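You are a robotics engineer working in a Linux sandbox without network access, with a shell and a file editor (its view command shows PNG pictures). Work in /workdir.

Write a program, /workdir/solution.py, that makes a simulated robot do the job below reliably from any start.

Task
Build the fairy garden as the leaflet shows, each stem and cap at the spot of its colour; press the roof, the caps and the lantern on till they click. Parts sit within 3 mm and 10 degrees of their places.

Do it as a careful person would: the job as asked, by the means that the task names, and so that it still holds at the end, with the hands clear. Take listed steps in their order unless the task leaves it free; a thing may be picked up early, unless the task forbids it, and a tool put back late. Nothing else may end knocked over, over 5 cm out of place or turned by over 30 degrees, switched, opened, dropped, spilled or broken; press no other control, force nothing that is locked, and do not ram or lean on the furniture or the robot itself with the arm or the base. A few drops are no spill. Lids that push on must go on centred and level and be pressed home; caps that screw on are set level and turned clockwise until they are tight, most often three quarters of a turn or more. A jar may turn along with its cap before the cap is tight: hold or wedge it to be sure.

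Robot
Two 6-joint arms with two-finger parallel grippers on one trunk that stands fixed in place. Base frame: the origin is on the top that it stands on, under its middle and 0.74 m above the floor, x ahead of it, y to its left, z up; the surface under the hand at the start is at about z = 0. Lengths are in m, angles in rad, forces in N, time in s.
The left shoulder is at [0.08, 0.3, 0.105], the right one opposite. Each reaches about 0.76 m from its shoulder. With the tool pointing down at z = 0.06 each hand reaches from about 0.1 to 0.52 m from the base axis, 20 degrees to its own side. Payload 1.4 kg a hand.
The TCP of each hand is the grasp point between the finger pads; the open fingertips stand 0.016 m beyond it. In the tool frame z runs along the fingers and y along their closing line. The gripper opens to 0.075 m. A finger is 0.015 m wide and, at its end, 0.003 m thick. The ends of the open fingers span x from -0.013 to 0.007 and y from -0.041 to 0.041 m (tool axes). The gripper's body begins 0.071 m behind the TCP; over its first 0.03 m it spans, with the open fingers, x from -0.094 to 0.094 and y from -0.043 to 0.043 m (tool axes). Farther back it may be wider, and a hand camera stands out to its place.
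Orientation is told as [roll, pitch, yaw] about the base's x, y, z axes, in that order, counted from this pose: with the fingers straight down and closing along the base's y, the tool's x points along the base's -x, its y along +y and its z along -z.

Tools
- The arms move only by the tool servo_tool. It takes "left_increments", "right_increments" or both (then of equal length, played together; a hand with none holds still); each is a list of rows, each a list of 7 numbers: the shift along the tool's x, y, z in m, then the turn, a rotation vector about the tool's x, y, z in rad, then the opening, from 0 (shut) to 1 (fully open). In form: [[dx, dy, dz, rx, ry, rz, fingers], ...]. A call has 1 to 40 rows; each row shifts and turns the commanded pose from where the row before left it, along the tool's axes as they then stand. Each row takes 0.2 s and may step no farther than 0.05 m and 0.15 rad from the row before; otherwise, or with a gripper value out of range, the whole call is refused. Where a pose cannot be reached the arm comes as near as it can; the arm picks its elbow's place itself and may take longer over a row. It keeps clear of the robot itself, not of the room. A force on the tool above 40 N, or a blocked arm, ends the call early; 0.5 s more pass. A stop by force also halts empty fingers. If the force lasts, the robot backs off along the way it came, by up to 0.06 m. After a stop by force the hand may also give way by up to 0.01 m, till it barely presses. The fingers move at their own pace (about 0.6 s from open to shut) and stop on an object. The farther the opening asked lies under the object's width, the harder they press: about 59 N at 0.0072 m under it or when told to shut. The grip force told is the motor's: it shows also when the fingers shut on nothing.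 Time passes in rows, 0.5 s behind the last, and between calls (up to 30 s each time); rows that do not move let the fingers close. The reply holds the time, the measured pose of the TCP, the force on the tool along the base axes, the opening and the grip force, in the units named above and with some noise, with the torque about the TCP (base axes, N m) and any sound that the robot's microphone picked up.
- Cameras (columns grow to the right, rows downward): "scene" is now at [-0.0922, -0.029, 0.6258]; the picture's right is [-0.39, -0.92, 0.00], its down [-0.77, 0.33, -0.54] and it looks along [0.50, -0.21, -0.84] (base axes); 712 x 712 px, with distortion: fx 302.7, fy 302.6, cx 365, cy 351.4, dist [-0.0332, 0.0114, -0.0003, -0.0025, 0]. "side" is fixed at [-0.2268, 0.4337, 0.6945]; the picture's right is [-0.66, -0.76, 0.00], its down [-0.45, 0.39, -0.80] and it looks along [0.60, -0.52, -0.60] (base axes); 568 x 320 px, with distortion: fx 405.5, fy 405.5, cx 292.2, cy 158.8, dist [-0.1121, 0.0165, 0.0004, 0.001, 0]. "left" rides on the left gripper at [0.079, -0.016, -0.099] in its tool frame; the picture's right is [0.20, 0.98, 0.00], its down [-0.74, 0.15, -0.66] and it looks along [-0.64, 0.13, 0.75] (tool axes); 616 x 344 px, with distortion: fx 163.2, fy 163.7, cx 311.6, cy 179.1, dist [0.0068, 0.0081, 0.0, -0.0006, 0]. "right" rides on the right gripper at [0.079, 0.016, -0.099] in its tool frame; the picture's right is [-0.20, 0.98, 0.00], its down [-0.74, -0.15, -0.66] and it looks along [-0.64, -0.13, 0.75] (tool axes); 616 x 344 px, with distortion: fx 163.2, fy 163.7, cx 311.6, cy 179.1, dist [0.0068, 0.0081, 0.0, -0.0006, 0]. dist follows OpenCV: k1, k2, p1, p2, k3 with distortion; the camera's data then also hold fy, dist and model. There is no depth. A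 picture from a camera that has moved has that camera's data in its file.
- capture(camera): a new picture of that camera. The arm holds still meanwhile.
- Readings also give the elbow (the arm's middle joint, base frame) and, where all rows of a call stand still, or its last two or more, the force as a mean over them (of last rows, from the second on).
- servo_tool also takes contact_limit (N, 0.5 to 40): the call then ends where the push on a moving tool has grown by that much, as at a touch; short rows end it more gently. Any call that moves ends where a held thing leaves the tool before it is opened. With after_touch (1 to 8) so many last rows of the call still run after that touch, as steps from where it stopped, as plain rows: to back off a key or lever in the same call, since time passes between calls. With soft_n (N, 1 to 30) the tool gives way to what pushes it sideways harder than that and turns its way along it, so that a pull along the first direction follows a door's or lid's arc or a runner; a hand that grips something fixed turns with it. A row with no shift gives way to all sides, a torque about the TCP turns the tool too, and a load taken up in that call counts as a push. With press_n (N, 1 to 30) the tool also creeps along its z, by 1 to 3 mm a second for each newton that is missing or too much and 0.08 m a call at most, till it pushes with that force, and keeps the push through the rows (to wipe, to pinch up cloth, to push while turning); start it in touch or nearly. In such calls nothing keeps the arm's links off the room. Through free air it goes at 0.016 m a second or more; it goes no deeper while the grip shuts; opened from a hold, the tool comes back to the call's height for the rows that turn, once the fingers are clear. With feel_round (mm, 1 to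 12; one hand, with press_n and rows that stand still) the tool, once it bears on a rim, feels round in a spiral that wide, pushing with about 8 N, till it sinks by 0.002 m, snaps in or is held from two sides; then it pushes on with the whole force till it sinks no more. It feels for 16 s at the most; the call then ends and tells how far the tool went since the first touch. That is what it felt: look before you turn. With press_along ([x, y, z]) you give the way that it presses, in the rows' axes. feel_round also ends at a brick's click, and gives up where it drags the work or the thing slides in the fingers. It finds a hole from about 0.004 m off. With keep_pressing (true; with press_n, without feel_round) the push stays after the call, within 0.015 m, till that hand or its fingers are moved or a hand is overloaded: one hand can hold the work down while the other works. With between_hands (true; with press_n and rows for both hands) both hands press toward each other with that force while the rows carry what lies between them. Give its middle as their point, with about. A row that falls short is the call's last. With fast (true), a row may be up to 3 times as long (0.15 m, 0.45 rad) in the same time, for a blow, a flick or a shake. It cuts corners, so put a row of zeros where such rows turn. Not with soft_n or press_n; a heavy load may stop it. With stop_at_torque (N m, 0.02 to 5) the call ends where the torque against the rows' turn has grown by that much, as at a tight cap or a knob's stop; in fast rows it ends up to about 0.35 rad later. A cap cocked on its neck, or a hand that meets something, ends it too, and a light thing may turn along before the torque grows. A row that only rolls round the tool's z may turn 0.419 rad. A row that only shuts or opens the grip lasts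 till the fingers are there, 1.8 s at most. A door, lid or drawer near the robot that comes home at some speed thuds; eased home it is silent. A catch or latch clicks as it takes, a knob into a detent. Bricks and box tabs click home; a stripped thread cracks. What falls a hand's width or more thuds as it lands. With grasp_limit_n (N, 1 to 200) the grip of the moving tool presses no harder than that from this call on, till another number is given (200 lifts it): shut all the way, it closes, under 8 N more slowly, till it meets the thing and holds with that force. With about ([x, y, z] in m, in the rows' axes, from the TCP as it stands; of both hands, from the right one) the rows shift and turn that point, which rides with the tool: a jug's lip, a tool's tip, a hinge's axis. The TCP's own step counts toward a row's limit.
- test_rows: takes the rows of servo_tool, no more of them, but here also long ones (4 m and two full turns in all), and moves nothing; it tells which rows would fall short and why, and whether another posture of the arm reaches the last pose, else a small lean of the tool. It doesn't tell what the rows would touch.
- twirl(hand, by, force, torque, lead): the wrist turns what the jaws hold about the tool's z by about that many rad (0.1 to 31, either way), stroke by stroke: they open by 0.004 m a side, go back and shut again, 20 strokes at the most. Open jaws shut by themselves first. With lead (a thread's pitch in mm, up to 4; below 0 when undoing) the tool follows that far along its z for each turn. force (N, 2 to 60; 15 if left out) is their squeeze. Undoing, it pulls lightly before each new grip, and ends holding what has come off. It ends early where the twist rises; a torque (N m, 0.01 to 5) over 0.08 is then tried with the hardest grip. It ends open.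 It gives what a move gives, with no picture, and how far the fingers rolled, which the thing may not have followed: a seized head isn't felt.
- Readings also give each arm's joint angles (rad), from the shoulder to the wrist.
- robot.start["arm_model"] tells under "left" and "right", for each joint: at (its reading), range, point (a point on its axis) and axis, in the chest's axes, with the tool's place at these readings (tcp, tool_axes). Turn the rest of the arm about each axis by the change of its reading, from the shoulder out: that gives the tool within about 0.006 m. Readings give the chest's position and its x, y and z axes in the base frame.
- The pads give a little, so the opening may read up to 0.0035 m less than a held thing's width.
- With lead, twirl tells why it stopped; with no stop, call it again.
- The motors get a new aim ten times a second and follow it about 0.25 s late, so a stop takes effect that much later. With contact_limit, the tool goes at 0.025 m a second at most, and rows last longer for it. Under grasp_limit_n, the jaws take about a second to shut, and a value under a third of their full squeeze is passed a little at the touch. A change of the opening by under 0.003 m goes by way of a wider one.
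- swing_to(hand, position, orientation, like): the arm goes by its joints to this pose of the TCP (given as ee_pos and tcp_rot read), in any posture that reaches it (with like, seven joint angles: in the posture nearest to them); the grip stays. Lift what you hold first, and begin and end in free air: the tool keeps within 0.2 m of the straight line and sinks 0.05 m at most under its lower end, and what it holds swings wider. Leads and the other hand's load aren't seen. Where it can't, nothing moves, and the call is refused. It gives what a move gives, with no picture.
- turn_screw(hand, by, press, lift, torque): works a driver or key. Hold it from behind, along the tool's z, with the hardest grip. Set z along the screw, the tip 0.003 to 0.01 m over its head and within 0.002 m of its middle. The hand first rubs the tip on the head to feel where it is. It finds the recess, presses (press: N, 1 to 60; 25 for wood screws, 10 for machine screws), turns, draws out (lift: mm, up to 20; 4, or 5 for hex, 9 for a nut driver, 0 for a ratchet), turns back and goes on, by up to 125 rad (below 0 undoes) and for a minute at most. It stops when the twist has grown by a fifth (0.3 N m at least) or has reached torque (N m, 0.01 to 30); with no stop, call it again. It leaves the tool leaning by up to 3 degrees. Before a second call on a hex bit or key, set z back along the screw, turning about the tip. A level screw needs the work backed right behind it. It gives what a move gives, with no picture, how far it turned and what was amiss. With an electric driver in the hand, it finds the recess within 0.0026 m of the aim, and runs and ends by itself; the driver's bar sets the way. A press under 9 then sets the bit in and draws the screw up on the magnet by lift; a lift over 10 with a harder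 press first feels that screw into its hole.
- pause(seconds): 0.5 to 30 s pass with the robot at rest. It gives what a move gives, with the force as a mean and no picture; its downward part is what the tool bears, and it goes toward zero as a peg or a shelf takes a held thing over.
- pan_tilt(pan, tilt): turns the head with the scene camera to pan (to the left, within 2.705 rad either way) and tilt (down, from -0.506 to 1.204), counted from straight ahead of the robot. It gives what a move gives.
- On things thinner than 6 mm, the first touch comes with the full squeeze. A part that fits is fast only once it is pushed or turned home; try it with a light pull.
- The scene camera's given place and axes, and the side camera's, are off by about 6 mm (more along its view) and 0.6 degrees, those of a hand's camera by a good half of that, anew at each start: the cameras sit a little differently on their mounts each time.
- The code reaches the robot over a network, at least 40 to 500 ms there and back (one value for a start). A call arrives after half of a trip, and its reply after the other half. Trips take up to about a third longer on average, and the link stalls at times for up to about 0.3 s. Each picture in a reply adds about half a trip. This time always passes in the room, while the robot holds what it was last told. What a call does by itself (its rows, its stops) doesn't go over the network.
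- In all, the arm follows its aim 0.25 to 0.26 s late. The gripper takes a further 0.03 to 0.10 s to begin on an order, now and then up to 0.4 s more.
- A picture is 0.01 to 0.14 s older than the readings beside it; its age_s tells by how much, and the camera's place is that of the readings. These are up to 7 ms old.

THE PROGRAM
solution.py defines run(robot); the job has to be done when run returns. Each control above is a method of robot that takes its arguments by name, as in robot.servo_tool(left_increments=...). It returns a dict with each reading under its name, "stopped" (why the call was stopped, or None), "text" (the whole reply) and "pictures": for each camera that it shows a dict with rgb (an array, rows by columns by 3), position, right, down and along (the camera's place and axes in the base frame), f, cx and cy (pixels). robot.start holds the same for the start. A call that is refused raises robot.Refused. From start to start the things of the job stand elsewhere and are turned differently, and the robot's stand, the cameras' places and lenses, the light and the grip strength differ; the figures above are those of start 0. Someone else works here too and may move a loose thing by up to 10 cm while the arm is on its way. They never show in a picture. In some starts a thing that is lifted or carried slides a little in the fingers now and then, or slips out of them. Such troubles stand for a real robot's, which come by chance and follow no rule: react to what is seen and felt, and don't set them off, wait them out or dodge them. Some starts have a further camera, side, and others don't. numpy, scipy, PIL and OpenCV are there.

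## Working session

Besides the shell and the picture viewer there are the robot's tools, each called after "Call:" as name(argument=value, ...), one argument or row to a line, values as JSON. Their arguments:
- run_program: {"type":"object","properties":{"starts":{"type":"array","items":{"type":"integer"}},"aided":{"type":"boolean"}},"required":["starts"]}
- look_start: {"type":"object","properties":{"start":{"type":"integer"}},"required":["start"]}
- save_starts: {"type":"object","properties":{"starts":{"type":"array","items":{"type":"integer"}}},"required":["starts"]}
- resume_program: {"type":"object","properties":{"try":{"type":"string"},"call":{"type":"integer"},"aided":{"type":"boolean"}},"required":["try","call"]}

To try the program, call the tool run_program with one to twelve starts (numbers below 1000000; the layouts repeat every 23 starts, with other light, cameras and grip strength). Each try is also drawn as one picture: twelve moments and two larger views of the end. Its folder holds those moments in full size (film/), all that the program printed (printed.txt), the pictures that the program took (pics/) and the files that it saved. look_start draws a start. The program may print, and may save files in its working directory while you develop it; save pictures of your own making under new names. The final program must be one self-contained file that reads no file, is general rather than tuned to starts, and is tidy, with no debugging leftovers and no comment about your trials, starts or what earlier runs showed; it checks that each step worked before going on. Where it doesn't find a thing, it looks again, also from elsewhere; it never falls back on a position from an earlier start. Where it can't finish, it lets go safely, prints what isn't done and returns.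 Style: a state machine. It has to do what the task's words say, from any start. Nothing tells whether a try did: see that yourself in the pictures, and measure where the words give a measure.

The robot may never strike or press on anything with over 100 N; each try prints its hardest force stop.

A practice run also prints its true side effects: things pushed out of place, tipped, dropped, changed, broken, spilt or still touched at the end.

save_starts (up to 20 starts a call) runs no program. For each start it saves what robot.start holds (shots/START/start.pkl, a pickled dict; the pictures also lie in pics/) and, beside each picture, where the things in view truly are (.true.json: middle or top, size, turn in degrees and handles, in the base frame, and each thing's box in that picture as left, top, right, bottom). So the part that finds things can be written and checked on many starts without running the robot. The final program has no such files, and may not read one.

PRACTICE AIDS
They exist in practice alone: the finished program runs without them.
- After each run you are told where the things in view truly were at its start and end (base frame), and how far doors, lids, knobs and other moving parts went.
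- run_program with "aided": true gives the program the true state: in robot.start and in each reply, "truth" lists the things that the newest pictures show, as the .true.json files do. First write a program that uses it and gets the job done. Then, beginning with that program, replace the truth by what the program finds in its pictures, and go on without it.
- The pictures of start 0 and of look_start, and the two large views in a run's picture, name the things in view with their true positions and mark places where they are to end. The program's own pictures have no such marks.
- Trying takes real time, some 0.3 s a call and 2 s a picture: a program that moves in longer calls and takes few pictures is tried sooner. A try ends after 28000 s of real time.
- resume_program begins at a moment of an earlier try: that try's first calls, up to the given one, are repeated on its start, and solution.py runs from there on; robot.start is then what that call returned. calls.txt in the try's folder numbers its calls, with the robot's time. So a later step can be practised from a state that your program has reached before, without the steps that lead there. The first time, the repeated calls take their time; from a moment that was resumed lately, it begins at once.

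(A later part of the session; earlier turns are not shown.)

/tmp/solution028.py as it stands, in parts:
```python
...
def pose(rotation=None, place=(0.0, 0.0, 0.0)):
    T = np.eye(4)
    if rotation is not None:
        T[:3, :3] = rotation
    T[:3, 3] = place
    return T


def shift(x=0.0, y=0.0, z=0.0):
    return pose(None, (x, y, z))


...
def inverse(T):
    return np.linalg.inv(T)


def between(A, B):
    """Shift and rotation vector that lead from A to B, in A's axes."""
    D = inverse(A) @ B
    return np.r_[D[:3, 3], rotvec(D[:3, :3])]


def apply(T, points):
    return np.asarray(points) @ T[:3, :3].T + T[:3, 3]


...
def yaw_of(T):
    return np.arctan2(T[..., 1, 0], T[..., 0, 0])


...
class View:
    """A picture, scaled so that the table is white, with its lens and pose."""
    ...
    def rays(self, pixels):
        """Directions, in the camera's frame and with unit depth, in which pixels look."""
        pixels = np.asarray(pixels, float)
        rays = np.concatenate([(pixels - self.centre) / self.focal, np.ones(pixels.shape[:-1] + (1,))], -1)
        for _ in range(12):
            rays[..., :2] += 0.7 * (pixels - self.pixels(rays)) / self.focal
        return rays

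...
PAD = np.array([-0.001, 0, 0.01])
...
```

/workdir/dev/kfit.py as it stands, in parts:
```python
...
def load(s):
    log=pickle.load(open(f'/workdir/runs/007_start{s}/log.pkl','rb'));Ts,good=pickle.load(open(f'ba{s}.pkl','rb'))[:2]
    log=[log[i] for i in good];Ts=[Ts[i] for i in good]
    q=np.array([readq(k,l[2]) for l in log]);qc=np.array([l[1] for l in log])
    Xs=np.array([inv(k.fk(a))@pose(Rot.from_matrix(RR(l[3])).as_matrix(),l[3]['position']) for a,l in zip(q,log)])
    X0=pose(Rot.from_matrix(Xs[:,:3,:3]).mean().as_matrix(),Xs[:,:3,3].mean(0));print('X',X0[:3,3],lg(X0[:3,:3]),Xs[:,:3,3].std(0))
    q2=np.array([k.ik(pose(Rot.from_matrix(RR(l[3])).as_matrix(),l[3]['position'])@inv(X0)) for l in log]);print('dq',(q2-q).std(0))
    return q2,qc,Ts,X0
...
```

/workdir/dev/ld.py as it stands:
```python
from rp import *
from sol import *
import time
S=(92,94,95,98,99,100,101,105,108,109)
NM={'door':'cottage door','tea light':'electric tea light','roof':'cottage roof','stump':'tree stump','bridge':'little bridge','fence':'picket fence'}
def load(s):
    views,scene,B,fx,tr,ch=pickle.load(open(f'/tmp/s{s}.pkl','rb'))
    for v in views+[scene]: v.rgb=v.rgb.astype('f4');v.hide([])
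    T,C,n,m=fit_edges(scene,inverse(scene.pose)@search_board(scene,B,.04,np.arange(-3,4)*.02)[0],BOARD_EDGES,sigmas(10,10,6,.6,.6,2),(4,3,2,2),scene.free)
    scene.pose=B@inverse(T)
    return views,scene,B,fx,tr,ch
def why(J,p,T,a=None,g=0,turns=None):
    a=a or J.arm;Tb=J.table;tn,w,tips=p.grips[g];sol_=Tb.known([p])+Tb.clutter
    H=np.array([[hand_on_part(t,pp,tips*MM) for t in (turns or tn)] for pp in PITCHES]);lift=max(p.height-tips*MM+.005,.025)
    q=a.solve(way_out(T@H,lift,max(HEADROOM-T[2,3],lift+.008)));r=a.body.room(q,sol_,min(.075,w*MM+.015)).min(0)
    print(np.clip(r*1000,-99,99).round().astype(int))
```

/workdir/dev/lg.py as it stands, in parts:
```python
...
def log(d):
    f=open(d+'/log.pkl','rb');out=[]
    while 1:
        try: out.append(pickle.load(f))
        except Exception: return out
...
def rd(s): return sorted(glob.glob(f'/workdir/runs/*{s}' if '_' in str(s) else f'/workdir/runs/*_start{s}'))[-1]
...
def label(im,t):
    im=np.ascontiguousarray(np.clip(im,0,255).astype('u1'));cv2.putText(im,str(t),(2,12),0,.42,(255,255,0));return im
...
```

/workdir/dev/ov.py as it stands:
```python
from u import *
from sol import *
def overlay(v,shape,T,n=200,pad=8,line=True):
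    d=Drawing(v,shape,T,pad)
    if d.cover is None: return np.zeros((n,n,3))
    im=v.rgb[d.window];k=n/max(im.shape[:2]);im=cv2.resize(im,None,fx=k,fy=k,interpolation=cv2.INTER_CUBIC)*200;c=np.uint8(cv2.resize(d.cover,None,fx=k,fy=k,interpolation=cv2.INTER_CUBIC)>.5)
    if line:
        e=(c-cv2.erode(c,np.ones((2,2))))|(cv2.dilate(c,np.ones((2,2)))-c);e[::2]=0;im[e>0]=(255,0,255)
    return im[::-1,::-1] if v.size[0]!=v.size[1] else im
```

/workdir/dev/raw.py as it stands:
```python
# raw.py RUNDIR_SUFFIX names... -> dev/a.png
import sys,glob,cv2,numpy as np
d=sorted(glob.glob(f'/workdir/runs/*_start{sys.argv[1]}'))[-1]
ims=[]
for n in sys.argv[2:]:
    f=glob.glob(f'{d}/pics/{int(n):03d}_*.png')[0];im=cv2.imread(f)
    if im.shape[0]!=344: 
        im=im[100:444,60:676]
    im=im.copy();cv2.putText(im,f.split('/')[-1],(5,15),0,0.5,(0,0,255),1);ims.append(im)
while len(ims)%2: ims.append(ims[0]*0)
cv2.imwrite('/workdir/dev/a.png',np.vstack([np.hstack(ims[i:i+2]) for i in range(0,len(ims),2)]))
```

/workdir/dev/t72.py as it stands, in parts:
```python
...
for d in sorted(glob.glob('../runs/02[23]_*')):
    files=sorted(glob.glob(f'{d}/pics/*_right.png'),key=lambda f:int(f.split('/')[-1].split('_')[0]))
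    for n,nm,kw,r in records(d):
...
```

```bash
cd /workdir/dev && export OMP_NUM_THREADS=1 OPENBLAS_NUM_THREADS=1 && cat lg.py job.py && for s in 139 162 185; do echo == $s; python3 lg.py $s "blue cap" | cut -c1-220 | head -24; python3 - <<E
from lg import *
L=log(rd($s))
for e in L:
    if e['tag']=='wall': print('wall',e['T'][1,3]+.2,yaw_of(e['T']))
    if e['tag']=='found' and 'cap' in e['name']: print(e['name'],e['T'][:3,3].round(4))
E
done
```

```text
from ld import *
import sys,re
def log(d):
    f=open(d+'/log.pkl','rb');out=[]
    while 1:
        try: out.append(pickle.load(f))
        except Exception: return out
def mm(A,B):
    v=between(A,B);return '(%.1f %.1f %.1f|%.1f %.1f %.1f)'%(*v[:3]*1000,*np.degrees(v[3:]))
def rd(s): return sorted(glob.glob(f'/workdir/runs/*{s}' if '_' in str(s) else f'/workdir/runs/*_start{s}'))[-1]
def show(d,only=None):
    out='';name=None
    for e in log(d):
        t=e['tag']
        if t=='state': name=e['name'];st=e['state']
        if only and not any(o in str(name) for o in only): continue
        if t=='grip':
            H=e['hold'];out+=f"\n{e['call']} {e['name']} {e['side'][0]} s{e['score']:.0f} p{np.arcsin(H[2,0]):.2f} t{np.degrees(np.arctan2(-H[0,1],H[1,1])):.0f} r{e['rooms'][0]*1e3:.0f}/{e['rooms'][1]*1e3:.0f}"+(' STOP' if e['spot'] is not None else '')
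        if t=='review' and (e['quality']<.55 or norm(e['T'][:3,3]-e['old'][:3,3])>.005): out+=f" [rev {e['name']} q{e['quality']:.2f} {norm(e['T'][:3,3]-e['old'][:3,3])*1000:.0f}mm]"
        if t=='grasp' and only: out+=f" G o{e['opening']*1000:.1f}"+mm(e['old'],e['tool'])
        if t=='measure' and only: out+=f" {'L' if e.get('loose') else 'M'}{e['call']} q{e['quality']:.2f}"+mm(e['old']@e['pinch'],e['T']@e['pinch'])
        if t=='probe': out+=f" {e['sunk']*1000:.1f}"+('<%.1f,%.1f>'%tuple(e['landing'][:2]*1000) if only else '')
        if t=='touch' and only: out+="t(%.1f %.1f %.1f)"%tuple((e['at']-e['lead']*UP)*1000)+f"c{e['chance']:.1f}"
        if t=='press': out+=f" F{e['asked']}/{e['at'][2]*1000:.1f}"+('C' if e['clicked'] else '')
        if t=='seated' and (only or norm(e['at'])>.003 or e.get('chance',1)<.9): out+=" S(%.1f %.1f %.1f)"%tuple(e['at']*1000)+f"c{e.get('chance',0):.1f}"
        if t=='verify' and (only or e['quality']<.6 or norm(between(e['old'],e['T'])[:3])>.002): out+=f" V q{e['quality']:.2f}"+mm(e['old'],e['T'])
        if t=='trouble': out+=f" !{e['call']} {st} {e['text'][:20]}"
    print(d[-12:],out if only else out.replace('\n',' | '))
def source(d,own=True):
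    t=open(d+'/solution.py').read().split('# dev tail');src=t[0] if own else open('/workdir/dev/sol.py').read()
    return src+''.join('#'+x.replace("os.getcwd()",repr(d)) for x in t[2:])
def replay(d,hook,stop=None,own=True):
    """runs the try's own program on its recording; hook(tag,data,locals,call)"""
    import types
    m=types.ModuleType('m');src=source(d,own);exec(compile(src,'m','exec'),m.__dict__)
    R=Replay(d,stop,strict=True);m.print=lambda *a:None
    m.LOG=lambda tag,**k:hook(tag,k,sys._getframe(1).f_locals,R.n-1)
    try: m.run(R)
    except End: pass
from ov import overlay
def label(im,t):
    im=np.ascontiguousarray(np.clip(im,0,255).astype('u1'));cv2.putText(im,str(t),(2,12),0,.42,(255,255,0));return im
if __name__=='__main__':
    for s in sys.argv[1].split(','): show(rd(s),sys.argv[2:])
# the Job of a recorded try at a given call (own code)
from lg import *
import types
def job(s,call,own=True):
    d=rd(s);m=types.ModuleType('m');src=source(d,own);exec(compile(src,'m','exec'),m.__dict__)
    R=Replay(d,call+1,strict=True);m.print=lambda *a:None;got={}
    def L(tag,**k):
        if tag=='state': got['J']=sys._getframe(1).f_locals.get('job') or sys._getframe(1).f_locals.get('self')
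    m.LOG=L;pic=m.Arm.picture;got['v']=[]
    def p(a): v=pic(a);got['v'].append(v);got['v']=got['v'][:14]+got['v'][14:][-3:];return v
    m.Arm.picture=p
    try: m.run(R)
    except End: pass
    return got['J'],got['v'],m
== 139
019_start139 
453 blue cap r s-16 p-0.75 t15 r5/9 G o28.3(-0.4 0.6 -0.5|0.3 -0.0 0.2) M463 q1.07(3.0 -0.1 -0.8|-0.0 0.0 0.0) M466 q1.19(1.8 -0.1 -0.4|0.0 -0.0 0.0) L466 q1.19(3.2 -0.2 -0.7|0.0 -1.7 0.0) M471 q1.18(0.0 0.0 -0.0|0.0 -0.
wall -0.6966292074512757 0.0
purple cap [ 0.3098 -0.4821  0.    ]
yellow cap [ 0.318  -0.5524  0.    ]
blue cap [ 0.4215 -0.6489  0.    ]
== 162
022_start162 
440 blue cap r s-16 p-0.75 t15 r5/9 G o28.8(-0.9 1.5 -0.5|0.3 -0.5 0.3) M447 q1.09(1.7 -0.4 -0.6|-0.0 0.0 0.0) M451 q1.20(1.5 -0.3 -0.3|0.0 0.0 0.0) L451 q1.20(2.1 -0.4 -0.5|-0.0 -0.2 0.0) M457 q1.20(0.0 -0.0 0.0|0.0 0.0
wall -0.6973715792466983 0.0
purple cap [ 0.3091 -0.4814  0.    ]
yellow cap [ 0.3179 -0.5517  0.    ]
blue cap [ 0.421  -0.6502  0.    ]
yellow cap [ 0.2956 -0.6429  0.    ]
== 185
027_start185 
wall -0.6967132211261005 0.0
purple cap [ 0.3095 -0.4818  0.    ]
yellow cap [ 0.3174 -0.5517  0.    ]
blue cap [ 0.4213 -0.6482  0.    ]
```

```bash
cd /workdir/dev && export OMP_NUM_THREADS=1 OPENBLAS_NUM_THREADS=1 && grep -n -A8 "def cap_shape" ../src/36_kit.py; cat > t80.py <<'E'
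from lg import *
rows=[]
for d in sorted(sum([glob.glob(f'../runs/{b}_*') for b in ('018','019','022','023','024')],[])):
    cur=None
    for e in log(d):
        t=e['tag']
        if t=='state': st=e['state']
        if t=='grip': cur=dict(d=d[8:],name=e['name'],p=np.arcsin(e['hold'][2,0]),M=[],tr='',call=e['call']);rows.append(cur)
        if cur is None: continue
        if t=='grasp': cur['o']=e['opening']*1000;cur['err']=(apply(e['tool'],PAD)-apply(e['old'],PAD))*1000
        if t=='measure' and not e.get('loose'): cur['M'].append(between(e['old']@e['pinch'],e['T']@e['pinch'])[:3]*1000)
        if t=='trouble': cur['tr']+=f"!{e['call']} {st} {e['text'][:40]}"
import sys
for r in sorted(rows,key=lambda r:(r['name'],r['p'])):
    if ('cap' in r['name'] and (abs(r['p'])>.35)) or r['tr']:
        print(r['d'],r['call'],r['name'],'p%.2f'%r['p'],'o%.1f'%r.get('o',0),'dz%.1f'%r.get('err',[0,0,0])[2],[m.round(1).tolist() for m in r['M'][:2]],r['tr'])
print(len(rows))
E
python3 t80.py
```

```text
66:def cap_shape(radius, colour):
67-    dome = circle(20)[:6] * (radius, 0.75 * radius) + (0, 8)
68-    return Shape(lathe(BORE + painted(colour, (radius - 1, 0), (radius, 1), *dome)))
69-
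70-
71-def lantern_shape():
72-    body = lathe(BORE + painted("iron", (9.8, 0), (9.8, 3), (9.4, 3)) + painted("pane", (9.4, 16))
73-                 + painted("iron", (11.2, 16), (11.2, 18), (1.3, 26.4), (0, 26.4)), 6)
74-    bar = slab([8.8, 10.2], 3, 16, -0.5, 0.5, "iron")
018_start128 533 blue cap p-0.75 o0.0 dz0.0 [] !540 grasp the arm was held up
018_start128 554 blue cap p-0.75 o0.0 dz0.0 [] !567 grasp the fingers don't get round it
019_start139 453 blue cap p-0.75 o28.3 dz0.7 [[3.0, -0.1, -0.8], [1.8, -0.1, -0.4]] 
019_start147 487 blue cap p-0.75 o27.7 dz0.3 [[2.1, -0.1, 0.8], [0.4, -0.0, -0.0]] 
019_start151 516 blue cap p-0.75 o29.0 dz-0.6 [[0.9, -0.2, 0.6], [0.9, -0.1, -0.1]] 
022_start162 440 blue cap p-0.75 o28.8 dz1.0 [[1.7, -0.4, -0.6], [1.5, -0.3, -0.3]] 
022_start170 473 blue cap p-0.75 o27.5 dz0.3 [[2.3, -0.1, -0.7], [2.5, -0.4, -0.3]] 
023_start174 453 blue cap p-0.75 o28.8 dz0.3 [[0.0, -0.3, 2.0], [0.3, -0.2, 0.0]] 
023_start175 460 blue cap p-0.75 o28.1 dz1.0 [[2.0, -0.1, 0.4], [1.0, -0.1, -0.2]] 
023_start178 486 blue cap p-0.75 o27.2 dz1.4 [[1.8, -0.1, -1.6], [2.7, -0.3, -0.6]] !498 carry stopped in row 2 (right hand): the held 
023_start178 551 blue cap p-0.75 o28.8 dz-0.6 [[2.3, -0.0, -2.3], [2.8, -0.1, -0.7]] 
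023_start185 460 blue cap p-0.75 o27.7 dz-1.0 [[2.6, -0.1, -1.0], [2.0, -0.2, -0.4]] 
024_start186 434 blue cap p-0.75 o28.8 dz0.6 [[3.4, 0.1, -1.5], [2.3, 0.0, -0.5]] 
024_start193 490 blue cap p-0.75 o27.7 dz0.0 [[2.7, -0.1, 0.2], [2.1, -0.2, -0.2]] 
024_start197 459 blue cap p-0.75 o29.0 dz0.7 [[0.7, -0.1, 0.7], [0.7, -0.1, -0.1]] 
024_start187 481 blue cap p-0.75 o0.0 dz0.0 [] 
023_start181 479 blue cap p-0.60 o28.6 dz0.5 [[0.5, -0.3, 0.3], [0.4, -0.0, -0.1]] 
018_start128 519 blue cap p-0.60 o0.0 dz0.0 [] !531 grasp the fingers don't get round it
018_start129 452 blue cap p-0.60 o0.0 dz0.0 [] !455 grasp stopped in row 7 (right hand): the force
018_start130 457 blue cap p-0.60 o28.2 dz0.1 [[1.0, -0.2, -1.4], [1.3, -0.2, -0.5]] 
018_start132 485 blue cap p-0.60 o0.0 dz0.0 [] !488 grasp the arm was held up
018_start133 428 blue cap p-0.60 o0.0 dz0.0 [] 
018_start133 438 blue cap p-0.60 o28.1 dz-0.4 [[0.5, -0.2, 0.1], [0.6, -0.1, -0.3]] 
018_start137 460 blue cap p-0.60 o28.1 dz-1.2 [[2.7, -0.2, -0.3], [1.7, -0.1, -0.4]] 
022_start163 451 blue cap p-0.60 o27.5 dz-0.3 [[3.4, 0.1, -1.2], [2.2, 0.1, -0.7]] 
022_start165 435 blue cap p-0.60 o27.7 dz1.1 [[1.3, -0.2, 1.9], [-0.2, 0.0, -1.2]] 
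023_start176 425 blue cap p-0.60 o28.4 dz0.0 [[1.9, 0.0, -0.7], [0.4, 0.1, -0.0]] 
023_start179 453 blue cap p-0.60 o28.3 dz0.1 [[1.6, -0.1, -0.5], [0.9, -0.0, -0.3]] 
023_start180 450 blue cap p-0.60 o27.4 dz0.8 [[2.3, -0.0, -0.8], [1.1, 0.1, -0.3]] 
023_start183 435 blue cap p-0.60 o28.7 dz-0.6 [[1.9, -0.1, 0.4], [0.6, -0.0, -0.1]] 
023_start184 421 blue cap p-0.60 o28.8 dz0.4 [[2.5, -0.1, 0.2], [1.4, 0.0, -0.6]] 
024_start188 444 blue cap p-0.60 o28.8 dz0.2 [[2.4, -0.0, -0.7], [1.4, 0.0, -0.4]] 
018_start132 489 blue cap p-0.60 o0.0 dz0.0 [] !502 grasp the fingers don't get round it
023_start177 460 blue cap p-0.45 o28.5 dz0.9 [[2.3, 0.1, -1.0], [0.7, 0.2, -0.4]] 
024_start189 425 blue cap p-0.45 o28.8 dz-0.2 [[1.6, -0.0, -1.2], [0.5, 0.0, -0.3]] 
024_start196 469 blue cap p-0.45 o27.7 dz0.8 [[1.0, -0.2, -0.5], [1.0, -0.2, -0.4]] 
018_start134 410 blue cap p-0.45 o0.0 dz0.0 [] !422 grasp the fingers don't get round it
018_start135 447 blue cap p-0.45 o28.6 dz0.4 [[1.9, -0.2, -0.1], [0.6, -0.1, -0.3]] 
019_start149 460 blue cap p-0.45 o28.3 dz-0.9 [[2.0, 0.0, -1.3], [1.7, -0.1, -0.9]] 
022_start172 477 blue cap p-0.45 o28.6 dz1.0 [[2.8, -0.1, 0.1], [1.0, 0.0, -0.5]] 
022_start173 688 blue cap p-0.45 o27.8 dz1.0 [[0.3, -0.4, -0.2], [0.4, -0.1, -0.2]] 
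024_start187 492 blue cap p-0.45 o28.2 dz-0.7 [[1.4, -0.1, -1.0], [1.0, -0.0, -0.4]] 
024_start195 487 blue cap p-0.45 o28.7 dz-0.1 [[2.7, 0.0, -1.2], [1.4, -0.1, -0.7]] 
019_start143 542 blue cap p-0.30 o0.0 dz0.0 [] !549 grasp stopped in row 6 (right hand): the arm w
024_start187 472 blue cap p0.30 o0.0 dz0.2 [] !479 grasp not gripped
018_start128 541 blue cap p0.45 o0.0 dz0.0 [] !553 grasp the fingers don't get round it
018_start132 503 blue cap p0.45 o28.5 dz0.2 [[0.3, 0.0, -1.1], [-0.9, 0.1, -1.0]] 
022_start169 443 blue cap p0.45 o28.1 dz1.7 [[0.1, 0.1, -1.4], [-1.1, 0.0, -0.9]] 
024_start192 440 blue cap p0.45 o28.4 dz0.0 [[0.4, 0.1, -1.1], [-1.1, -0.1, -0.6]] 
018_start128 568 blue cap p0.60 o28.4 dz0.1 [[-0.5, 0.2, -1.3], [-0.6, 0.1, -0.7]] 
019_start143 607 bridge p0.15 o19.1 dz0.9 [[-0.6, 0.0, -0.3], [0.5, -0.3, -0.4]] !639 make_room no way to grip it
018_start132 212 chimney pot p-0.30 o0.0 dz0.3 [] !221 grasp not gripped
019_start139 189 chimney pot p-0.30 o0.0 dz1.6 [] !198 grasp not gripped
019_start147 233 chimney pot p-0.30 o0.0 dz-0.8 [] !241 grasp not gripped
024_start191 221 chimney pot p-0.30 o0.0 dz0.6 [] !229 grasp not gripped
022_start173 43 door p-0.05 o4.1 dz-0.9 [[1.0, 0.1, 0.1], [1.1, -0.5, 0.7]] !54 carry it has slid in the fingers
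022_start173 92 door p0.35 o4.1 dz-0.5 [[1.0, -0.2, 0.2], [-0.2, -0.1, 0.1]] !302 back_off it doesn't go in
019_start143 794 fence p-0.65 o0.0 dz0.0 [] !807 grasp the fingers don't get round it
019_start143 808 fence p-0.65 o0.0 dz2.0 [] !821 grasp not gripped!832 make_room no way to grip it!841 make_room no way to grip it
022_start163 604 fence p-0.45 o4.0 dz0.5 [[2.6, 0.5, -0.4]] !614 carry no free way
019_start143 770 fence p-0.45 o0.0 dz0.6 [] !784 grasp not gripped
024_start194 524 fence p-0.40 o42.9 dz1.1 [[2.5, 0.2, -0.2], [1.3, -0.1, -0.4]] !555 make_room no way to grip it
019_start143 642 fence p-0.25 o0.0 dz1.0 [] !649 grasp not gripped
019_start143 651 fence p-0.25 o0.0 dz0.0 [] !658 grasp the arm was held up
019_start143 689 fence p-0.20 o4.1 dz-0.3 [[0.4, -0.1, 0.5], [0.2, 0.0, 0.2]] !727 make_room no way to grip it
019_start143 666 fence p-0.10 o0.0 dz0.0 [] !668 make_room no way to grip it
019_start143 850 fence p-0.10 o0.0 dz0.9 [] !860 grasp not gripped
018_start128 748 fence p-0.05 o0.0 dz0.0 [] !758 make_room no way to grip it!760 make_room no way to grip it!761 make_room no way to grip it!762 make_room no way to grip it!763 make_room no way to grip it!764 make_room no way to grip it!765 make_room no way to grip it!766 make_room no way to grip it!767 make_room no way to grip it
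018_start132 659 fence p-0.05 o4.0 dz-0.2 [[0.6, 0.2, -0.2], [0.1, 0.2, -0.1]] !688 make_room no way to grip it!689 make_room no way to grip it!690 make_room no way to grip it!691 make_room no way to grip it!693 make_room no way to grip it!694 make_room no way to grip it!695 make_room no way to grip it!696 make_room no way to grip it
019_start143 661 fence p0.00 o0.0 dz0.0 [] !665 grasp the arm was held up
019_start143 670 fence p0.00 o0.0 dz0.3 [] !678 grasp not gripped!680 make_room no way to grip it
019_start151 607 fence p0.15 o0.0 dz0.0 [] !607 approach no free way
024_start194 575 fence p0.45 o4.1 dz0.8 [[1.4, 0.1, -0.2], [-0.6, 0.1, -0.1]] !823 back_off it doesn't go in!833 make_room no way to grip it
024_start194 834 fence p0.45 o4.1 dz0.8 [[1.7, 0.3, -0.3], [-0.2, -0.1, 0.1]] !921 make_room no way to grip it!930 make_room no way to grip it!939 make_room no way to grip it!948 make_room no way to grip it!957 make_room no way to grip it!966 make_room no way to grip it!975 make_room no way to grip it
018_start132 644 fence p0.92 o0.0 dz1.8 [] !656 grasp not gripped
018_start129 386 lantern p-0.45 o0.0 dz0.0 [] !396 grasp the fingers don't get round it
019_start141 111 lower storey p-0.15 o52.8 dz0.1 [[1.2, -0.6, 0.1]] !120 grasp stopped in row 13 (left hand): the held 
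024_start188 99 lower storey p-0.15 o52.4 dz-1.1 [[1.3, 0.1, 0.1]] !110 grasp stopped in row 11 (right hand): the held
024_start193 131 lower storey p-0.15 o52.2 dz0.6 [[0.2, 0.1, 1.3], [-1.3, 0.5, -1.0]] !144 carry it has slid in the fingers
023_start181 105 lower storey p0.00 o0.0 dz1.5 [] !114 grasp not gripped
019_start141 177 lower storey p0.00 o53.1 dz0.0 [[1.5, -0.0, 0.9], [-1.6, -0.1, 1.3]] !395 back_off it doesn't go in
018_start129 300 medium stem p-0.15 o12.9 dz0.8 [[0.6, 0.1, -0.3], [-1.2, 0.4, 0.5]] !313 carry it has slid in the fingers
024_start193 437 purple cap p-0.15 o0.0 dz1.8 [] !446 grasp not gripped
023_start182 186 roof p-0.75 o17.8 dz-1.5 [[2.5, 0.2, -2.5], [-0.2, 0.0, -0.2]] !222 verify the garden base is out of sight
018_start127 214 roof p-0.60 o0.0 dz0.0 [] !224 grasp the fingers don't get round it
019_start141 510 short stem p0.00 o0.0 dz0.4 [] !516 grasp not gripped
018_start128 57 tea light p-0.15 o32.3 dz0.3 [[3.4, 0.1, -0.6], [-3.1, 0.2, 1.2]] !139 seek not found!159 seek not found
019_start142 78 tea light p0.00 o0.0 dz-0.4 [] !87 grasp not gripped
023_start179 85 tea light p0.00 o0.0 dz0.0 [] !98 grasp the fingers don't get round it
024_start190 149 upper storey p-0.30 o0.0 dz1.2 [] !158 grasp not gripped
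019_start143 153 upper storey p-0.30 o48.4 dz0.1 [[-1.0, -0.0, 1.8], [-0.0, 0.0, -5.3]] !164 carry it has slid in the fingers
023_start177 167 upper storey p-0.15 o0.0 dz0.3 [] !173 grasp not gripped
024_start195 129 upper storey p-0.15 o0.0 dz0.4 [] !138 grasp not gripped
018_start133 418 yellow cap p-0.15 o0.0 dz0.5 [] !426 grasp not gripped
022_start162 431 yellow cap p-0.15 o0.0 dz0.5 [] !437 grasp not gripped
022_start162 483 yellow cap p0.45 o34.8 dz0.5 [[-0.1, 0.0, -1.6], [-0.6, -0.1, -0.1]] 
1311
```

```bash
cd /workdir/dev && export OMP_NUM_THREADS=1 OPENBLAS_NUM_THREADS=1 && cat > t81.py <<'E'
from lg import *
rows=[]
for d in sorted(sum([glob.glob(f'../runs/{b}_*') for b in ('018','019','022','023','024')],[])):
    cur=None
    for e in log(d):
        t=e['tag']
        if t=='grip': cur=dict(d=d[8:],name=e['name'],p=np.arcsin(e['hold'][2,0]),hold=e['hold'],n=0,call=e['call']);rows.append(cur)
        if cur is None: continue
        if t=='grasp': cur['o']=e['opening']*1000;cur['err']=(apply(e['tool'],PAD)-apply(e['old'],PAD))*1000
        if t=='measure' and not e.get('loose'): cur['held']=inverse(e['tool'])@e['T'];cur['pinch']=e['pinch']
        if t=='probe': cur['part']=e['part'];cur['n']+=1;cur['heldp']=cur['held']
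        if t=='press' and (e['clicked'] or 'cap' not in cur['name']) or t=='probe' and e['sunk']>.0045:
            tool=cur['part']@inverse(cur['heldp']);true=shift(*-e['at']*[1,1,0])@cur['part']
            cur['true']=between(tool@inverse(cur['hold'])@cur['pinch'],true@cur['pinch'])[:3]*1000
            cur['meas']=between(tool@inverse(cur['hold'])@cur['pinch'],cur['part']@cur['pinch'])[:3]*1000
import collections
G=collections.defaultdict(list)
for r in rows:
    if 'true' in r: G[r['name'],round(r['p']/.15)*.15].append(np.r_[r['true'][0],r['meas'][[0,2]],r['n'],r['o']])
for k in sorted(G):
    A=np.array(G[k])
    if len(A)>2: print(k[0],'%.2f'%k[1],len(A),A.mean(0).round(1),A.std(0).round(1))
E
python3 t81.py
```

```text
blue cap -0.75 12 [ 5.3  2.9 -0.7  1.9 28.4] [1.5 1.5 1.4 0.8 0.6]
blue cap -0.60 12 [ 4.8  2.6 -0.9  1.8 28.2] [1.6 1.8 1.  0.7 0.5]
blue cap -0.45 9 [ 4.3  2.3 -1.4  2.2 28.4] [1.2 1.1 0.5 0.8 0.4]
blue cap -0.30 7 [ 2.9  1.6 -1.2  2.6 28.7] [1.9 1.4 0.8 0.7 0.1]
blue cap 0.00 4 [-1.   0.8 -1.8  1.5 28. ] [0.8 0.5 0.6 0.5 0.4]
blue cap 0.15 5 [-4.   0.4 -2.1  3.  28. ] [0.7 0.4 0.5 0.9 0.4]
blue cap 0.30 4 [-3.3  0.6 -2.4  2.2 28.2] [0.6 0.7 0.3 0.4 0.4]
blue cap 0.45 3 [-4.1  0.4 -2.8  2.  28.3] [0.7 0.6 1.  0.  0.2]
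bridge -0.45 10 [ 1.6  2.1 -1.   3.2 19.1] [0.8 0.9 0.9 1.5 0.1]
bridge 0.15 46 [-1.1  0.7 -1.2  2.4 19.1] [1.  0.9 0.8 1.6 0.1]
chimney pot -0.45 14 [ 1.9  1.6 -0.7  1.5 15.2] [1.4 0.7 0.7 0.5 0.4]
chimney pot -0.30 44 [ 1.3  0.9 -0.5  1.5 15.3] [1.3 1.  1.1 0.8 0.3]
door -0.15 10 [ 0.2  1.1 -0.6  3.4 22.8] [1.5 1.  0.8 1.1 0.1]
door 0.00 46 [-0.4  0.4 -0.7  2.9 20. ] [1.3 1.1 1.  2.  6.8]
fence -0.60 3 [ 2.8  2.4  0.4  3.3 17. ] [ 1.4  1.2  1.5  2.6 18.3]
fence -0.45 38 [ 2.   1.2 -0.4  3.3  5. ] [1.4 1.1 0.8 4.8 6.2]
fence -0.30 67 [ 2.2  1.5 -0.2  2.4  4. ] [1.5 1.1 0.9 1.4 0.1]
fence -0.15 23 [ 1.2  1.6 -0.2  2.4  3.9] [1.3 0.9 1.  0.8 0.1]
fence 0.00 32 [0.4 1.4 0.  3.1 4. ] [1.1 0.8 0.8 1.9 0.1]
fence 0.15 8 [-1.5  1.1 -0.   5.5  4. ] [0.8 0.9 1.1 3.6 0.1]
fence 0.45 3 [ 0.6  1.4 -0.6 16.7  4.1] [ 3.8  0.2  0.8 10.9  0. ]
lamp post -0.60 5 [ 1.7  0.7 -0.8  2.  10.5] [0.8 1.1 1.  0.  0.1]
lamp post -0.45 8 [ 1.6  0.6 -0.1  2.  10.6] [0.9 0.9 1.1 0.  0. ]
lamp post 0.00 38 [-0.9  0.7 -0.9  1.7 10.4] [1.3 1.1 0.9 0.8 0.1]
lamp post 0.15 7 [-1.6  0.7 -0.4  2.3 10.5] [1.7 1.3 1.1 0.7 0.2]
lantern -0.60 10 [ 3.4  1.  -0.2  1.8 19. ] [1.5 0.7 1.6 0.9 0.5]
lantern -0.45 15 [ 3.3  2.2 -0.9  1.4 19.5] [1.9 1.4 1.  0.5 0.4]
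lantern -0.30 4 [ 1.6  0.8 -0.   1.2 19.3] [0.4 0.6 0.9 0.4 0.4]
lantern -0.15 14 [ 0.9  1.  -0.6  1.5 19.2] [2.1 1.7 0.8 0.6 0.3]
lantern 0.00 15 [-0.4  1.3 -1.5  1.4 19.4] [1.5 0.9 0.9 0.5 0.3]
lower storey -0.15 39 [ 0.6 -0.8  0.7  1.5 52.7] [1.1 1.2 0.8 1.1 0.4]
lower storey 0.00 19 [-0.4 -0.6  1.4  2.1 52.7] [1.  1.1 0.9 1.  0.4]
medium stem -0.45 3 [ 3.6  0.6 -0.4  3.  13. ] [0.8 0.7 0.9 0.8 0. ]
medium stem -0.30 16 [ 2.2 -0.5 -0.3  1.4 13.1] [1.4 0.9 1.1 0.6 0.1]
medium stem -0.15 40 [ 1.2 -0.9  0.6  1.5 13. ] [1.2 0.9 0.8 0.7 0.2]
purple cap -0.15 58 [ 0.9 -0.5  0.3  1.3 40.2] [1.4 0.9 1.1 0.5 0.5]
roof -0.75 5 [ 0.8  0.6 -1.2  2.  17.7] [2.  1.3 0.7 1.1 0. ]
roof -0.60 15 [ 2.4  1.2 -1.7  1.4 17.5] [3.  1.2 1.4 0.6 0.1]
roof -0.45 33 [ 3.9  1.5 -2.6  1.5 17.7] [2.9 1.2 1.3 1.  0.2]
roof -0.30 5 [ 1.3  0.8 -1.3  1.  17.7] [0.3 0.5 1.2 0.  0.1]
short stem -0.75 4 [ 1.6 -0.8 -0.4  3.2 12.7] [0.9 1.  1.  2.8 0.1]
short stem -0.60 10 [ 3.   0.8 -0.5  2.3 12.8] [2.1 1.5 1.4 0.8 0.3]
short stem -0.45 17 [ 2.7  0.1 -0.4  1.8 13. ] [1.4 1.3 1.1 0.8 0.2]
short stem -0.30 5 [ 0.7 -1.2 -0.5  1.2 12.9] [0.8 0.4 1.  0.4 0.1]
short stem -0.15 17 [ 1.6 -0.3  0.4  1.6 13. ] [1.  0.9 0.8 0.7 0.2]
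short stem 0.00 4 [-0.7 -1.3  0.6  1.2 12.8] [0.9 0.9 0.7 0.4 0.1]
stump -0.75 7 [ 3.4  4.7 -2.2  2.1 24.5] [1.5 1.2 1.2 0.6 0.4]
stump -0.60 28 [ 2.   2.6 -1.5  3.  25.1] [2.1 1.7 1.6 1.  0.7]
stump -0.45 8 [ 1.9  2.6 -1.1  3.6 24.9] [1.3 0.9 1.4 1.  0.6]
stump -0.30 6 [ 1.   1.2 -1.1  1.8 25.2] [0.7 0.4 1.1 1.1 0.6]
stump -0.15 5 [ 0.6  0.9 -1.5  3.2 25.2] [0.7 0.4 1.9 1.  0.6]
tall stem -0.30 19 [ 2.1 -0.7 -0.2  1.6 13.1] [1.  1.  1.1 0.9 0.2]
tall stem -0.15 40 [ 1.6 -0.7  0.5  1.4 13. ] [1.2 1.  0.8 0.6 0.1]
tea light -0.15 40 [ 1.3  0.9  0.1  1.3 32.2] [1.1 1.2 0.8 0.8 0.1]
tea light 0.00 16 [ 0.1  0.8 -0.2  1.6 32.4] [1.2 1.  0.6 0.5 0.1]
tea light 0.45 3 [-2.4 -0.8 -0.6  3.3 32.2] [0.6 0.2 0.2 1.9 0. ]
upper storey -0.30 11 [ 1.1 -0.2  0.5  1.  47.8] [1.2 0.7 0.6 0.  0.4]
upper storey -0.15 44 [ 0.5 -0.5  0.7  1.2 47.9] [1.3 1.1 1.1 0.6 0.5]
yellow cap -0.15 53 [ 1.2  1.1 -1.7  1.2 34.2] [1.2 1.1 1.  0.4 0.5]
yellow cap 0.00 5 [-1.8 -0.  -1.5  1.  33.5] [0.6 0.7 1.8 0.  0.2]
```

```bash
cd /workdir/dev && export OMP_NUM_THREADS=1 OPENBLAS_NUM_THREADS=1 && cat mv.py; for b in 019 022 023 024; do python3 mv.py $b; done 2>&1 | cut -c1-200; cat > t82.py <<'E'
from lg import *
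import json
def view(d,n):
    f=glob.glob(f'{d}/pics/{n:03d}_*.png')[0];p=json.load(open(f[:-4]+'.json'));p['rgb']=cv2.imread(f)[...,::-1];return View(p)
if __name__=='__main__':
  d='../runs/028_start208'
  for n in (490,493,531,533,544,548,550,552,557,559,561):
    v=view(d,n);r=v.rgb;m=(r[...,2]-r[...,0]>.25)&(r[...,2]-r[...,1]>.12)
    L,k=ndimage.label(ndimage.binary_closing(m,iterations=2));out=[]
    for i in range(1,k+1):
        yx=np.argwhere(L==i)
        if len(yx)<25: continue
        c=(yx.min(0)+yx.max(0))[::-1]/2;ray=v.pose[:3,:3]@v.rays(c);P=v.pose[:3,3]+ray*(0.009-v.pose[2,3])/ray[2]
        if P[1]<-.58 and P[0]>.3 and P[0]<.6: out.append(P.round(3))
    print(n,out,v.pose[:3,3].round(3))
E
python3 t82.py
```

```text
from lg import *
def moves(d):
    last={};out=[]
    for n,nm,kw,r in records(d):
        T=r.get('truth') or []
        if nm not in('capture','start'): continue
        for x in T:
            if x['name'] in('picket fence','toadstool cap'): continue
            if x['name'] in last:
                m,y=last[x['name']];g=norm(np.subtract(x['centre'],y['centre']))
                if g>.004 and max(x['foot_top_z'][0],y['foot_top_z'][0])<.007: out.append(f"{x['name']} {m}-{n} {g*1000:.0f}mm yaw{x['yaw']-y['yaw']:.0f} tilt{x['tilt']}")
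            last[x['name']]=n,x
    return out
if __name__=='__main__':
    for d in sorted(glob.glob(f'../runs/{sys.argv[1]}_*')): print(d[8:],moves(d)[:14])
019_start138 []
019_start139 ['chimney pot 191-202 87mm yaw3 tilt0']
019_start140 []
019_start141 ['lower storey 118-126 67mm yaw0 tilt92', 'lower storey 140-151 268mm yaw258 tilt180', 'short stem 512-521 92mm yaw1 tilt0', 'short stem 531-538 5mm yaw-5 tilt12', 'short stem 538-548 169
019_start142 ['electric tea light 80-92 65mm yaw7 tilt0']
019_start143 ['garden base 16-19 51mm yaw1 tilt0']
019_start144 ['little bridge 580-591 153mm yaw-21 tilt0']
019_start146 []
019_start147 ['chimney pot 235-245 96mm yaw3 tilt0', 'short stem 366-372 5mm yaw1 tilt0']
019_start148 ['short stem 360-365 4mm yaw0 tilt0']
019_start149 []
019_start151 []
022_start162 []
022_start163 ['garden base 16-19 53mm yaw-1 tilt0', 'lamp post 230-236 4mm yaw2 tilt1']
022_start164 ['little bridge 613-624 177mm yaw213 tilt0']
022_start165 []
022_start166 []
022_start167 ['little bridge 514-524 154mm yaw-24 tilt0']
022_start168 []
022_start169 []
022_start170 []
022_start171 []
022_start172 []
022_start173 []
023_start174 []
023_start175 []
023_start176 []
023_start177 ['upper storey 170-178 90mm yaw-5 tilt0']
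023_start178 ['tree stump 497-504 22mm yaw-5 tilt0', 'tree stump 533-543 6mm yaw-4 tilt6', 'tree stump 543-553 200mm yaw-36 tilt0']
023_start179 ['lower storey 85-87 53mm yaw0 tilt0', 'little bridge 519-529 534mm yaw5 tilt0']
023_start180 ['medium stem 297-306 4mm yaw-1 tilt0']
023_start181 ['lower storey 108-119 83mm yaw-3 tilt0']
023_start182 []
023_start183 []
023_start184 []
023_start185 []
024_start186 []
024_start187 ['little bridge 569-580 172mm yaw213 tilt0']
024_start188 ['lower storey 109-116 8mm yaw5 tilt0']
024_start189 []
024_start190 ['upper storey 151-162 60mm yaw0 tilt0', 'little bridge 559-569 154mm yaw-24 tilt0']
024_start191 ['chimney pot 223-233 55mm yaw-5 tilt0']
024_start192 []
024_start193 []
024_start194 ['garden base 9-11 57mm yaw1 tilt0']
024_start195 ['upper storey 131-142 84mm yaw-3 tilt0']
024_start196 []
024_start197 []
490 [array([ 0.403, -0.668,  0.009])] [ 0.223 -0.315  0.188]
493 [array([ 0.403, -0.669,  0.009])] [ 0.219 -0.315  0.188]
531 [array([ 0.412, -0.675,  0.009])] [ 0.263 -0.316  0.2  ]
533 [array([ 0.423, -0.66 ,  0.009])] [ 0.396 -0.472  0.118]
544 [array([ 0.424, -0.676,  0.009])] [ 0.492 -0.484  0.12 ]
548 [array([ 0.427, -0.678,  0.009])] [ 0.28  -0.55   0.206]
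550 [array([ 0.424, -0.671,  0.009])] [ 0.465 -0.486  0.168]
552 [array([ 0.426, -0.681,  0.009])] [ 0.294 -0.478  0.152]
557 [array([ 0.425, -0.673,  0.009])] [ 0.431 -0.486  0.183]
559 [array([ 0.425, -0.673,  0.009])] [ 0.326 -0.495  0.167]
561 [array([ 0.426, -0.676,  0.009])] [ 0.319 -0.592  0.202]
```

```bash
cd /workdir/dev && export OMP_NUM_THREADS=1 OPENBLAS_NUM_THREADS=1 && cat > t83.py <<'E'
from lg import *
rows=[]
for d in sorted(sum([glob.glob(f'../runs/{b}_*') for b in ('019','022','023','024')],[])):
    cur=None
    for e in log(d):
        t=e['tag']
        if t=='grip': cur=dict(d=d[8:],name=e['name'],p=np.arcsin(e['hold'][2,0]),hold=e['hold'],n=0,call=e['call']);rows.append(cur)
        if cur is None: continue
        if t=='above': cur['T']=e['T'];cur['old']=e['old']
        if t=='grasp': cur['o']=e['opening']*1000;cur['err']=(apply(e['tool'],PAD)-apply(e['old'],PAD))*1000
        if t=='measure' and not e.get('loose') and cur['n']<2:
            cur['n']+=1;cur['meas']=between(e['tool']@inverse(cur['hold'])@e['pinch'],e['T']@e['pinch'])[:3]*1000;R=(cur['T']@e['pinch'])[:3,:3]
            cur['ab']=(cur['T'][:3,3]-cur['old'][:3,3])@R*1000;cur['er']=cur['err']@R
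for nm in ('blue cap','stump','short stem','lantern','roof','lamp post'):
    A=np.array([np.r_[r['meas'][0],r['ab'][0],r['er'][0],r['er'][2],r['meas'][2],r['o']] for r in rows if r['name']==nm and r['p']<-.4 and 'meas' in r])
    print(nm,len(A),'meas,above-survey,errx,errz,measz,o',A.mean(0).round(1),A.std(0).round(1),'corr meas',np.corrcoef(A.T)[0].round(2),'corr o',np.corrcoef(A.T)[-1].round(2))
E
python3 t83.py; sed -n 487,497p ../runs/028_start208/calls.txt
```

```text
blue cap 30 meas,above-survey,errx,errz,measz,o [ 2.7  1.   0.1  0.3 -1.1 28.3] [1.5 1.5 0.6 0.6 1.2 0.5] corr meas [ 1.   -0.45 -0.16 -0.12 -0.43 -0.3 ] corr o [-0.3   0.26  0.3  -0.21  0.25  1.  ]
stump 34 meas,above-survey,errx,errz,measz,o [ 2.9  0.3  0.1  0.5 -1.6 24.9] [1.8 1.7 0.8 1.2 1.7 0.7] corr meas [ 1.   -0.29 -0.5  -0.03 -0.26 -0.61] corr o [-0.61  0.2   0.07 -0.4   0.72  1.  ]
short stem 23 meas,above-survey,errx,errz,measz,o [-0.   0.2  0.1  0.7 -0.6 12.8] [1.4 1.7 0.8 0.9 1.2 0.2] corr meas [ 1.   -0.07 -0.53 -0.11  0.1   0.22] corr o [ 0.22 -0.01 -0.59 -0.59  0.52  1.  ]
lantern 18 meas,above-survey,errx,errz,measz,o [ 1.9  0.2 -0.   0.2 -0.6 19.3] [1.1 1.  0.7 0.8 1.3 0.5] corr meas [ 1.   -0.14 -0.66 -0.16  0.03  0.43] corr o [ 0.43 -0.47 -0.17  0.07 -0.04  1.  ]
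roof 42 meas,above-survey,errx,errz,measz,o [ 1.4  0.4  0.1  0.1 -2.3 17.7] [1.2 1.3 0.5 0.8 1.4 0.1] corr meas [ 1.   -0.14 -0.34  0.09 -0.45  0.21] corr o [ 0.21 -0.27 -0.14  0.06  0.1   1.  ]
lamp post 11 meas,above-survey,errx,errz,measz,o [ 0.6  0.5  0.1  0.3 -0.4 10.5] [1.1 1.8 0.4 0.8 1.1 0.1] corr meas [ 1.   -0.68 -0.42 -0.52 -0.07  0.33] corr o [ 0.33 -0.24 -0.69 -0.26  0.12  1.  ]
487 757.1 s servo_tool
488 759.1 s servo_tool
489 759.9 s swing_to
490 761.7 s servo_tool
491 763.5 s servo_tool
492 765.1 s servo_tool
493 766.6 s servo_tool
494 769.7 s servo_tool
495 772.3 s servo_tool
496 772.4 s capture
497 777.9 s swing_to
```

```bash
cd /workdir && ls runs/028_start201/pics/*.png | xargs -n1 basename | sed 's/_right.png//' | sort -n | tr '\n' ' ' | cut -c400-1400; echo; python3 - <<'E'
import json,glob
F=sorted(glob.glob('/workdir/runs/028_start201/pics/*_right.json'),key=lambda f:int(f.split('/')[-1].split('_')[0]))
print(' '.join('%s:%s'%(f.split('/')[-1].split('_')[0],','.join('%.0f'%(1000*x) for x in json.load(open(f))['position'])) for f in F[-92:]))
E
```

```text
 388 392 397 403 406 409 411 417 422 428 436 439 448 451 458 470 472 479 482 489 500 502 509 512 519 532 534 541 545 551 554 558 565 568 570 577 580 586 593 597 600 606 609 613 622 626 628 636 641 646 653 657 662 666 669 675 679 682 688 692 699 704 710 715 721 726 729 733 738 742 745 750 752 757 760 765 771 776 780 785 791 795 802 807 813 818 824 829 834 838 841 846 851 863 868 871 877 885 889 892 897 904 908 910 917 920 927 931 935 943 947 949 955 958 964 970 975 981 986 989 992 999 1003 1005 1010 1018 1022 1025 1027 1030 1032 

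597:297,-331,161 600:299,-332,157 606:298,-331,161 609:299,-332,157 613:298,-331,161 622:300,-333,151 626:301,-334,216 628:362,-31,233 636:364,-31,162 641:263,-242,228 646:264,-243,177 653:267,-244,172 657:263,-242,177 662:267,-243,171 666:261,-240,174 669:263,-241,172 675:260,-239,175 679:264,-243,173 682:262,-243,177 688:264,-244,172 692:263,-240,174 699:266,-240,172 704:263,-240,176 710:267,-241,172 715:264,-240,176 721:268,-243,172 726:264,-242,177 729:267,-244,172 733:261,-241,176 738:265,-242,172 742:261,-241,177 745:265,-242,172 750:262,-241,176 752:265,-244,173 757:262,-239,176 760:266,-241,172 765:264,-241,176 771:268,-244,172 776:266,-242,175 780:268,-244,172 785:260,-240,176 791:264,-243,172 795:262,-242,175 802:266,-242,171 807:262,-240,177 813:267,-242,172 818:263,-238,176 824:267,-242,172 829:263,-240,176 834:268,-242,172 838:263,-241,177 841:266,-242,172 846:264,-240,174 851:266,-242,172 863:294,-187,162 868:291,-186,92 871:205,-452,167 877:205,-451,113 885:207,-452,107 889:206,-453,113 892:207,-452,107 897:203,-452,110 904:204,-453,103 908:213,-456,167 910:252,-187,165 917:250,-187,93 920:254,-318,160 927:257,-320,106 931:258,-322,102 935:257,-321,106 943:258,-321,96 947:260,-322,160 949:270,-740,234 955:267,-738,156 958:268,-215,219 964:268,-215,167 970:273,-216,160 975:265,-214,164 981:266,-212,161 986:265,-212,165 989:266,-213,160 992:267,-213,163 999:267,-213,161 1003:268,-212,164 1005:270,-214,159 1010:268,-212,165 1018:274,-216,153 1022:274,-215,219 1025:147,-478,216 1027:244,-297,274 1030:231,-403,252 1032:131,-369,212
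```

```bash
cd /workdir && python3 dev/raw.py 201 628 636 641 653 745 851 863 868
```

```text
(no output)
```

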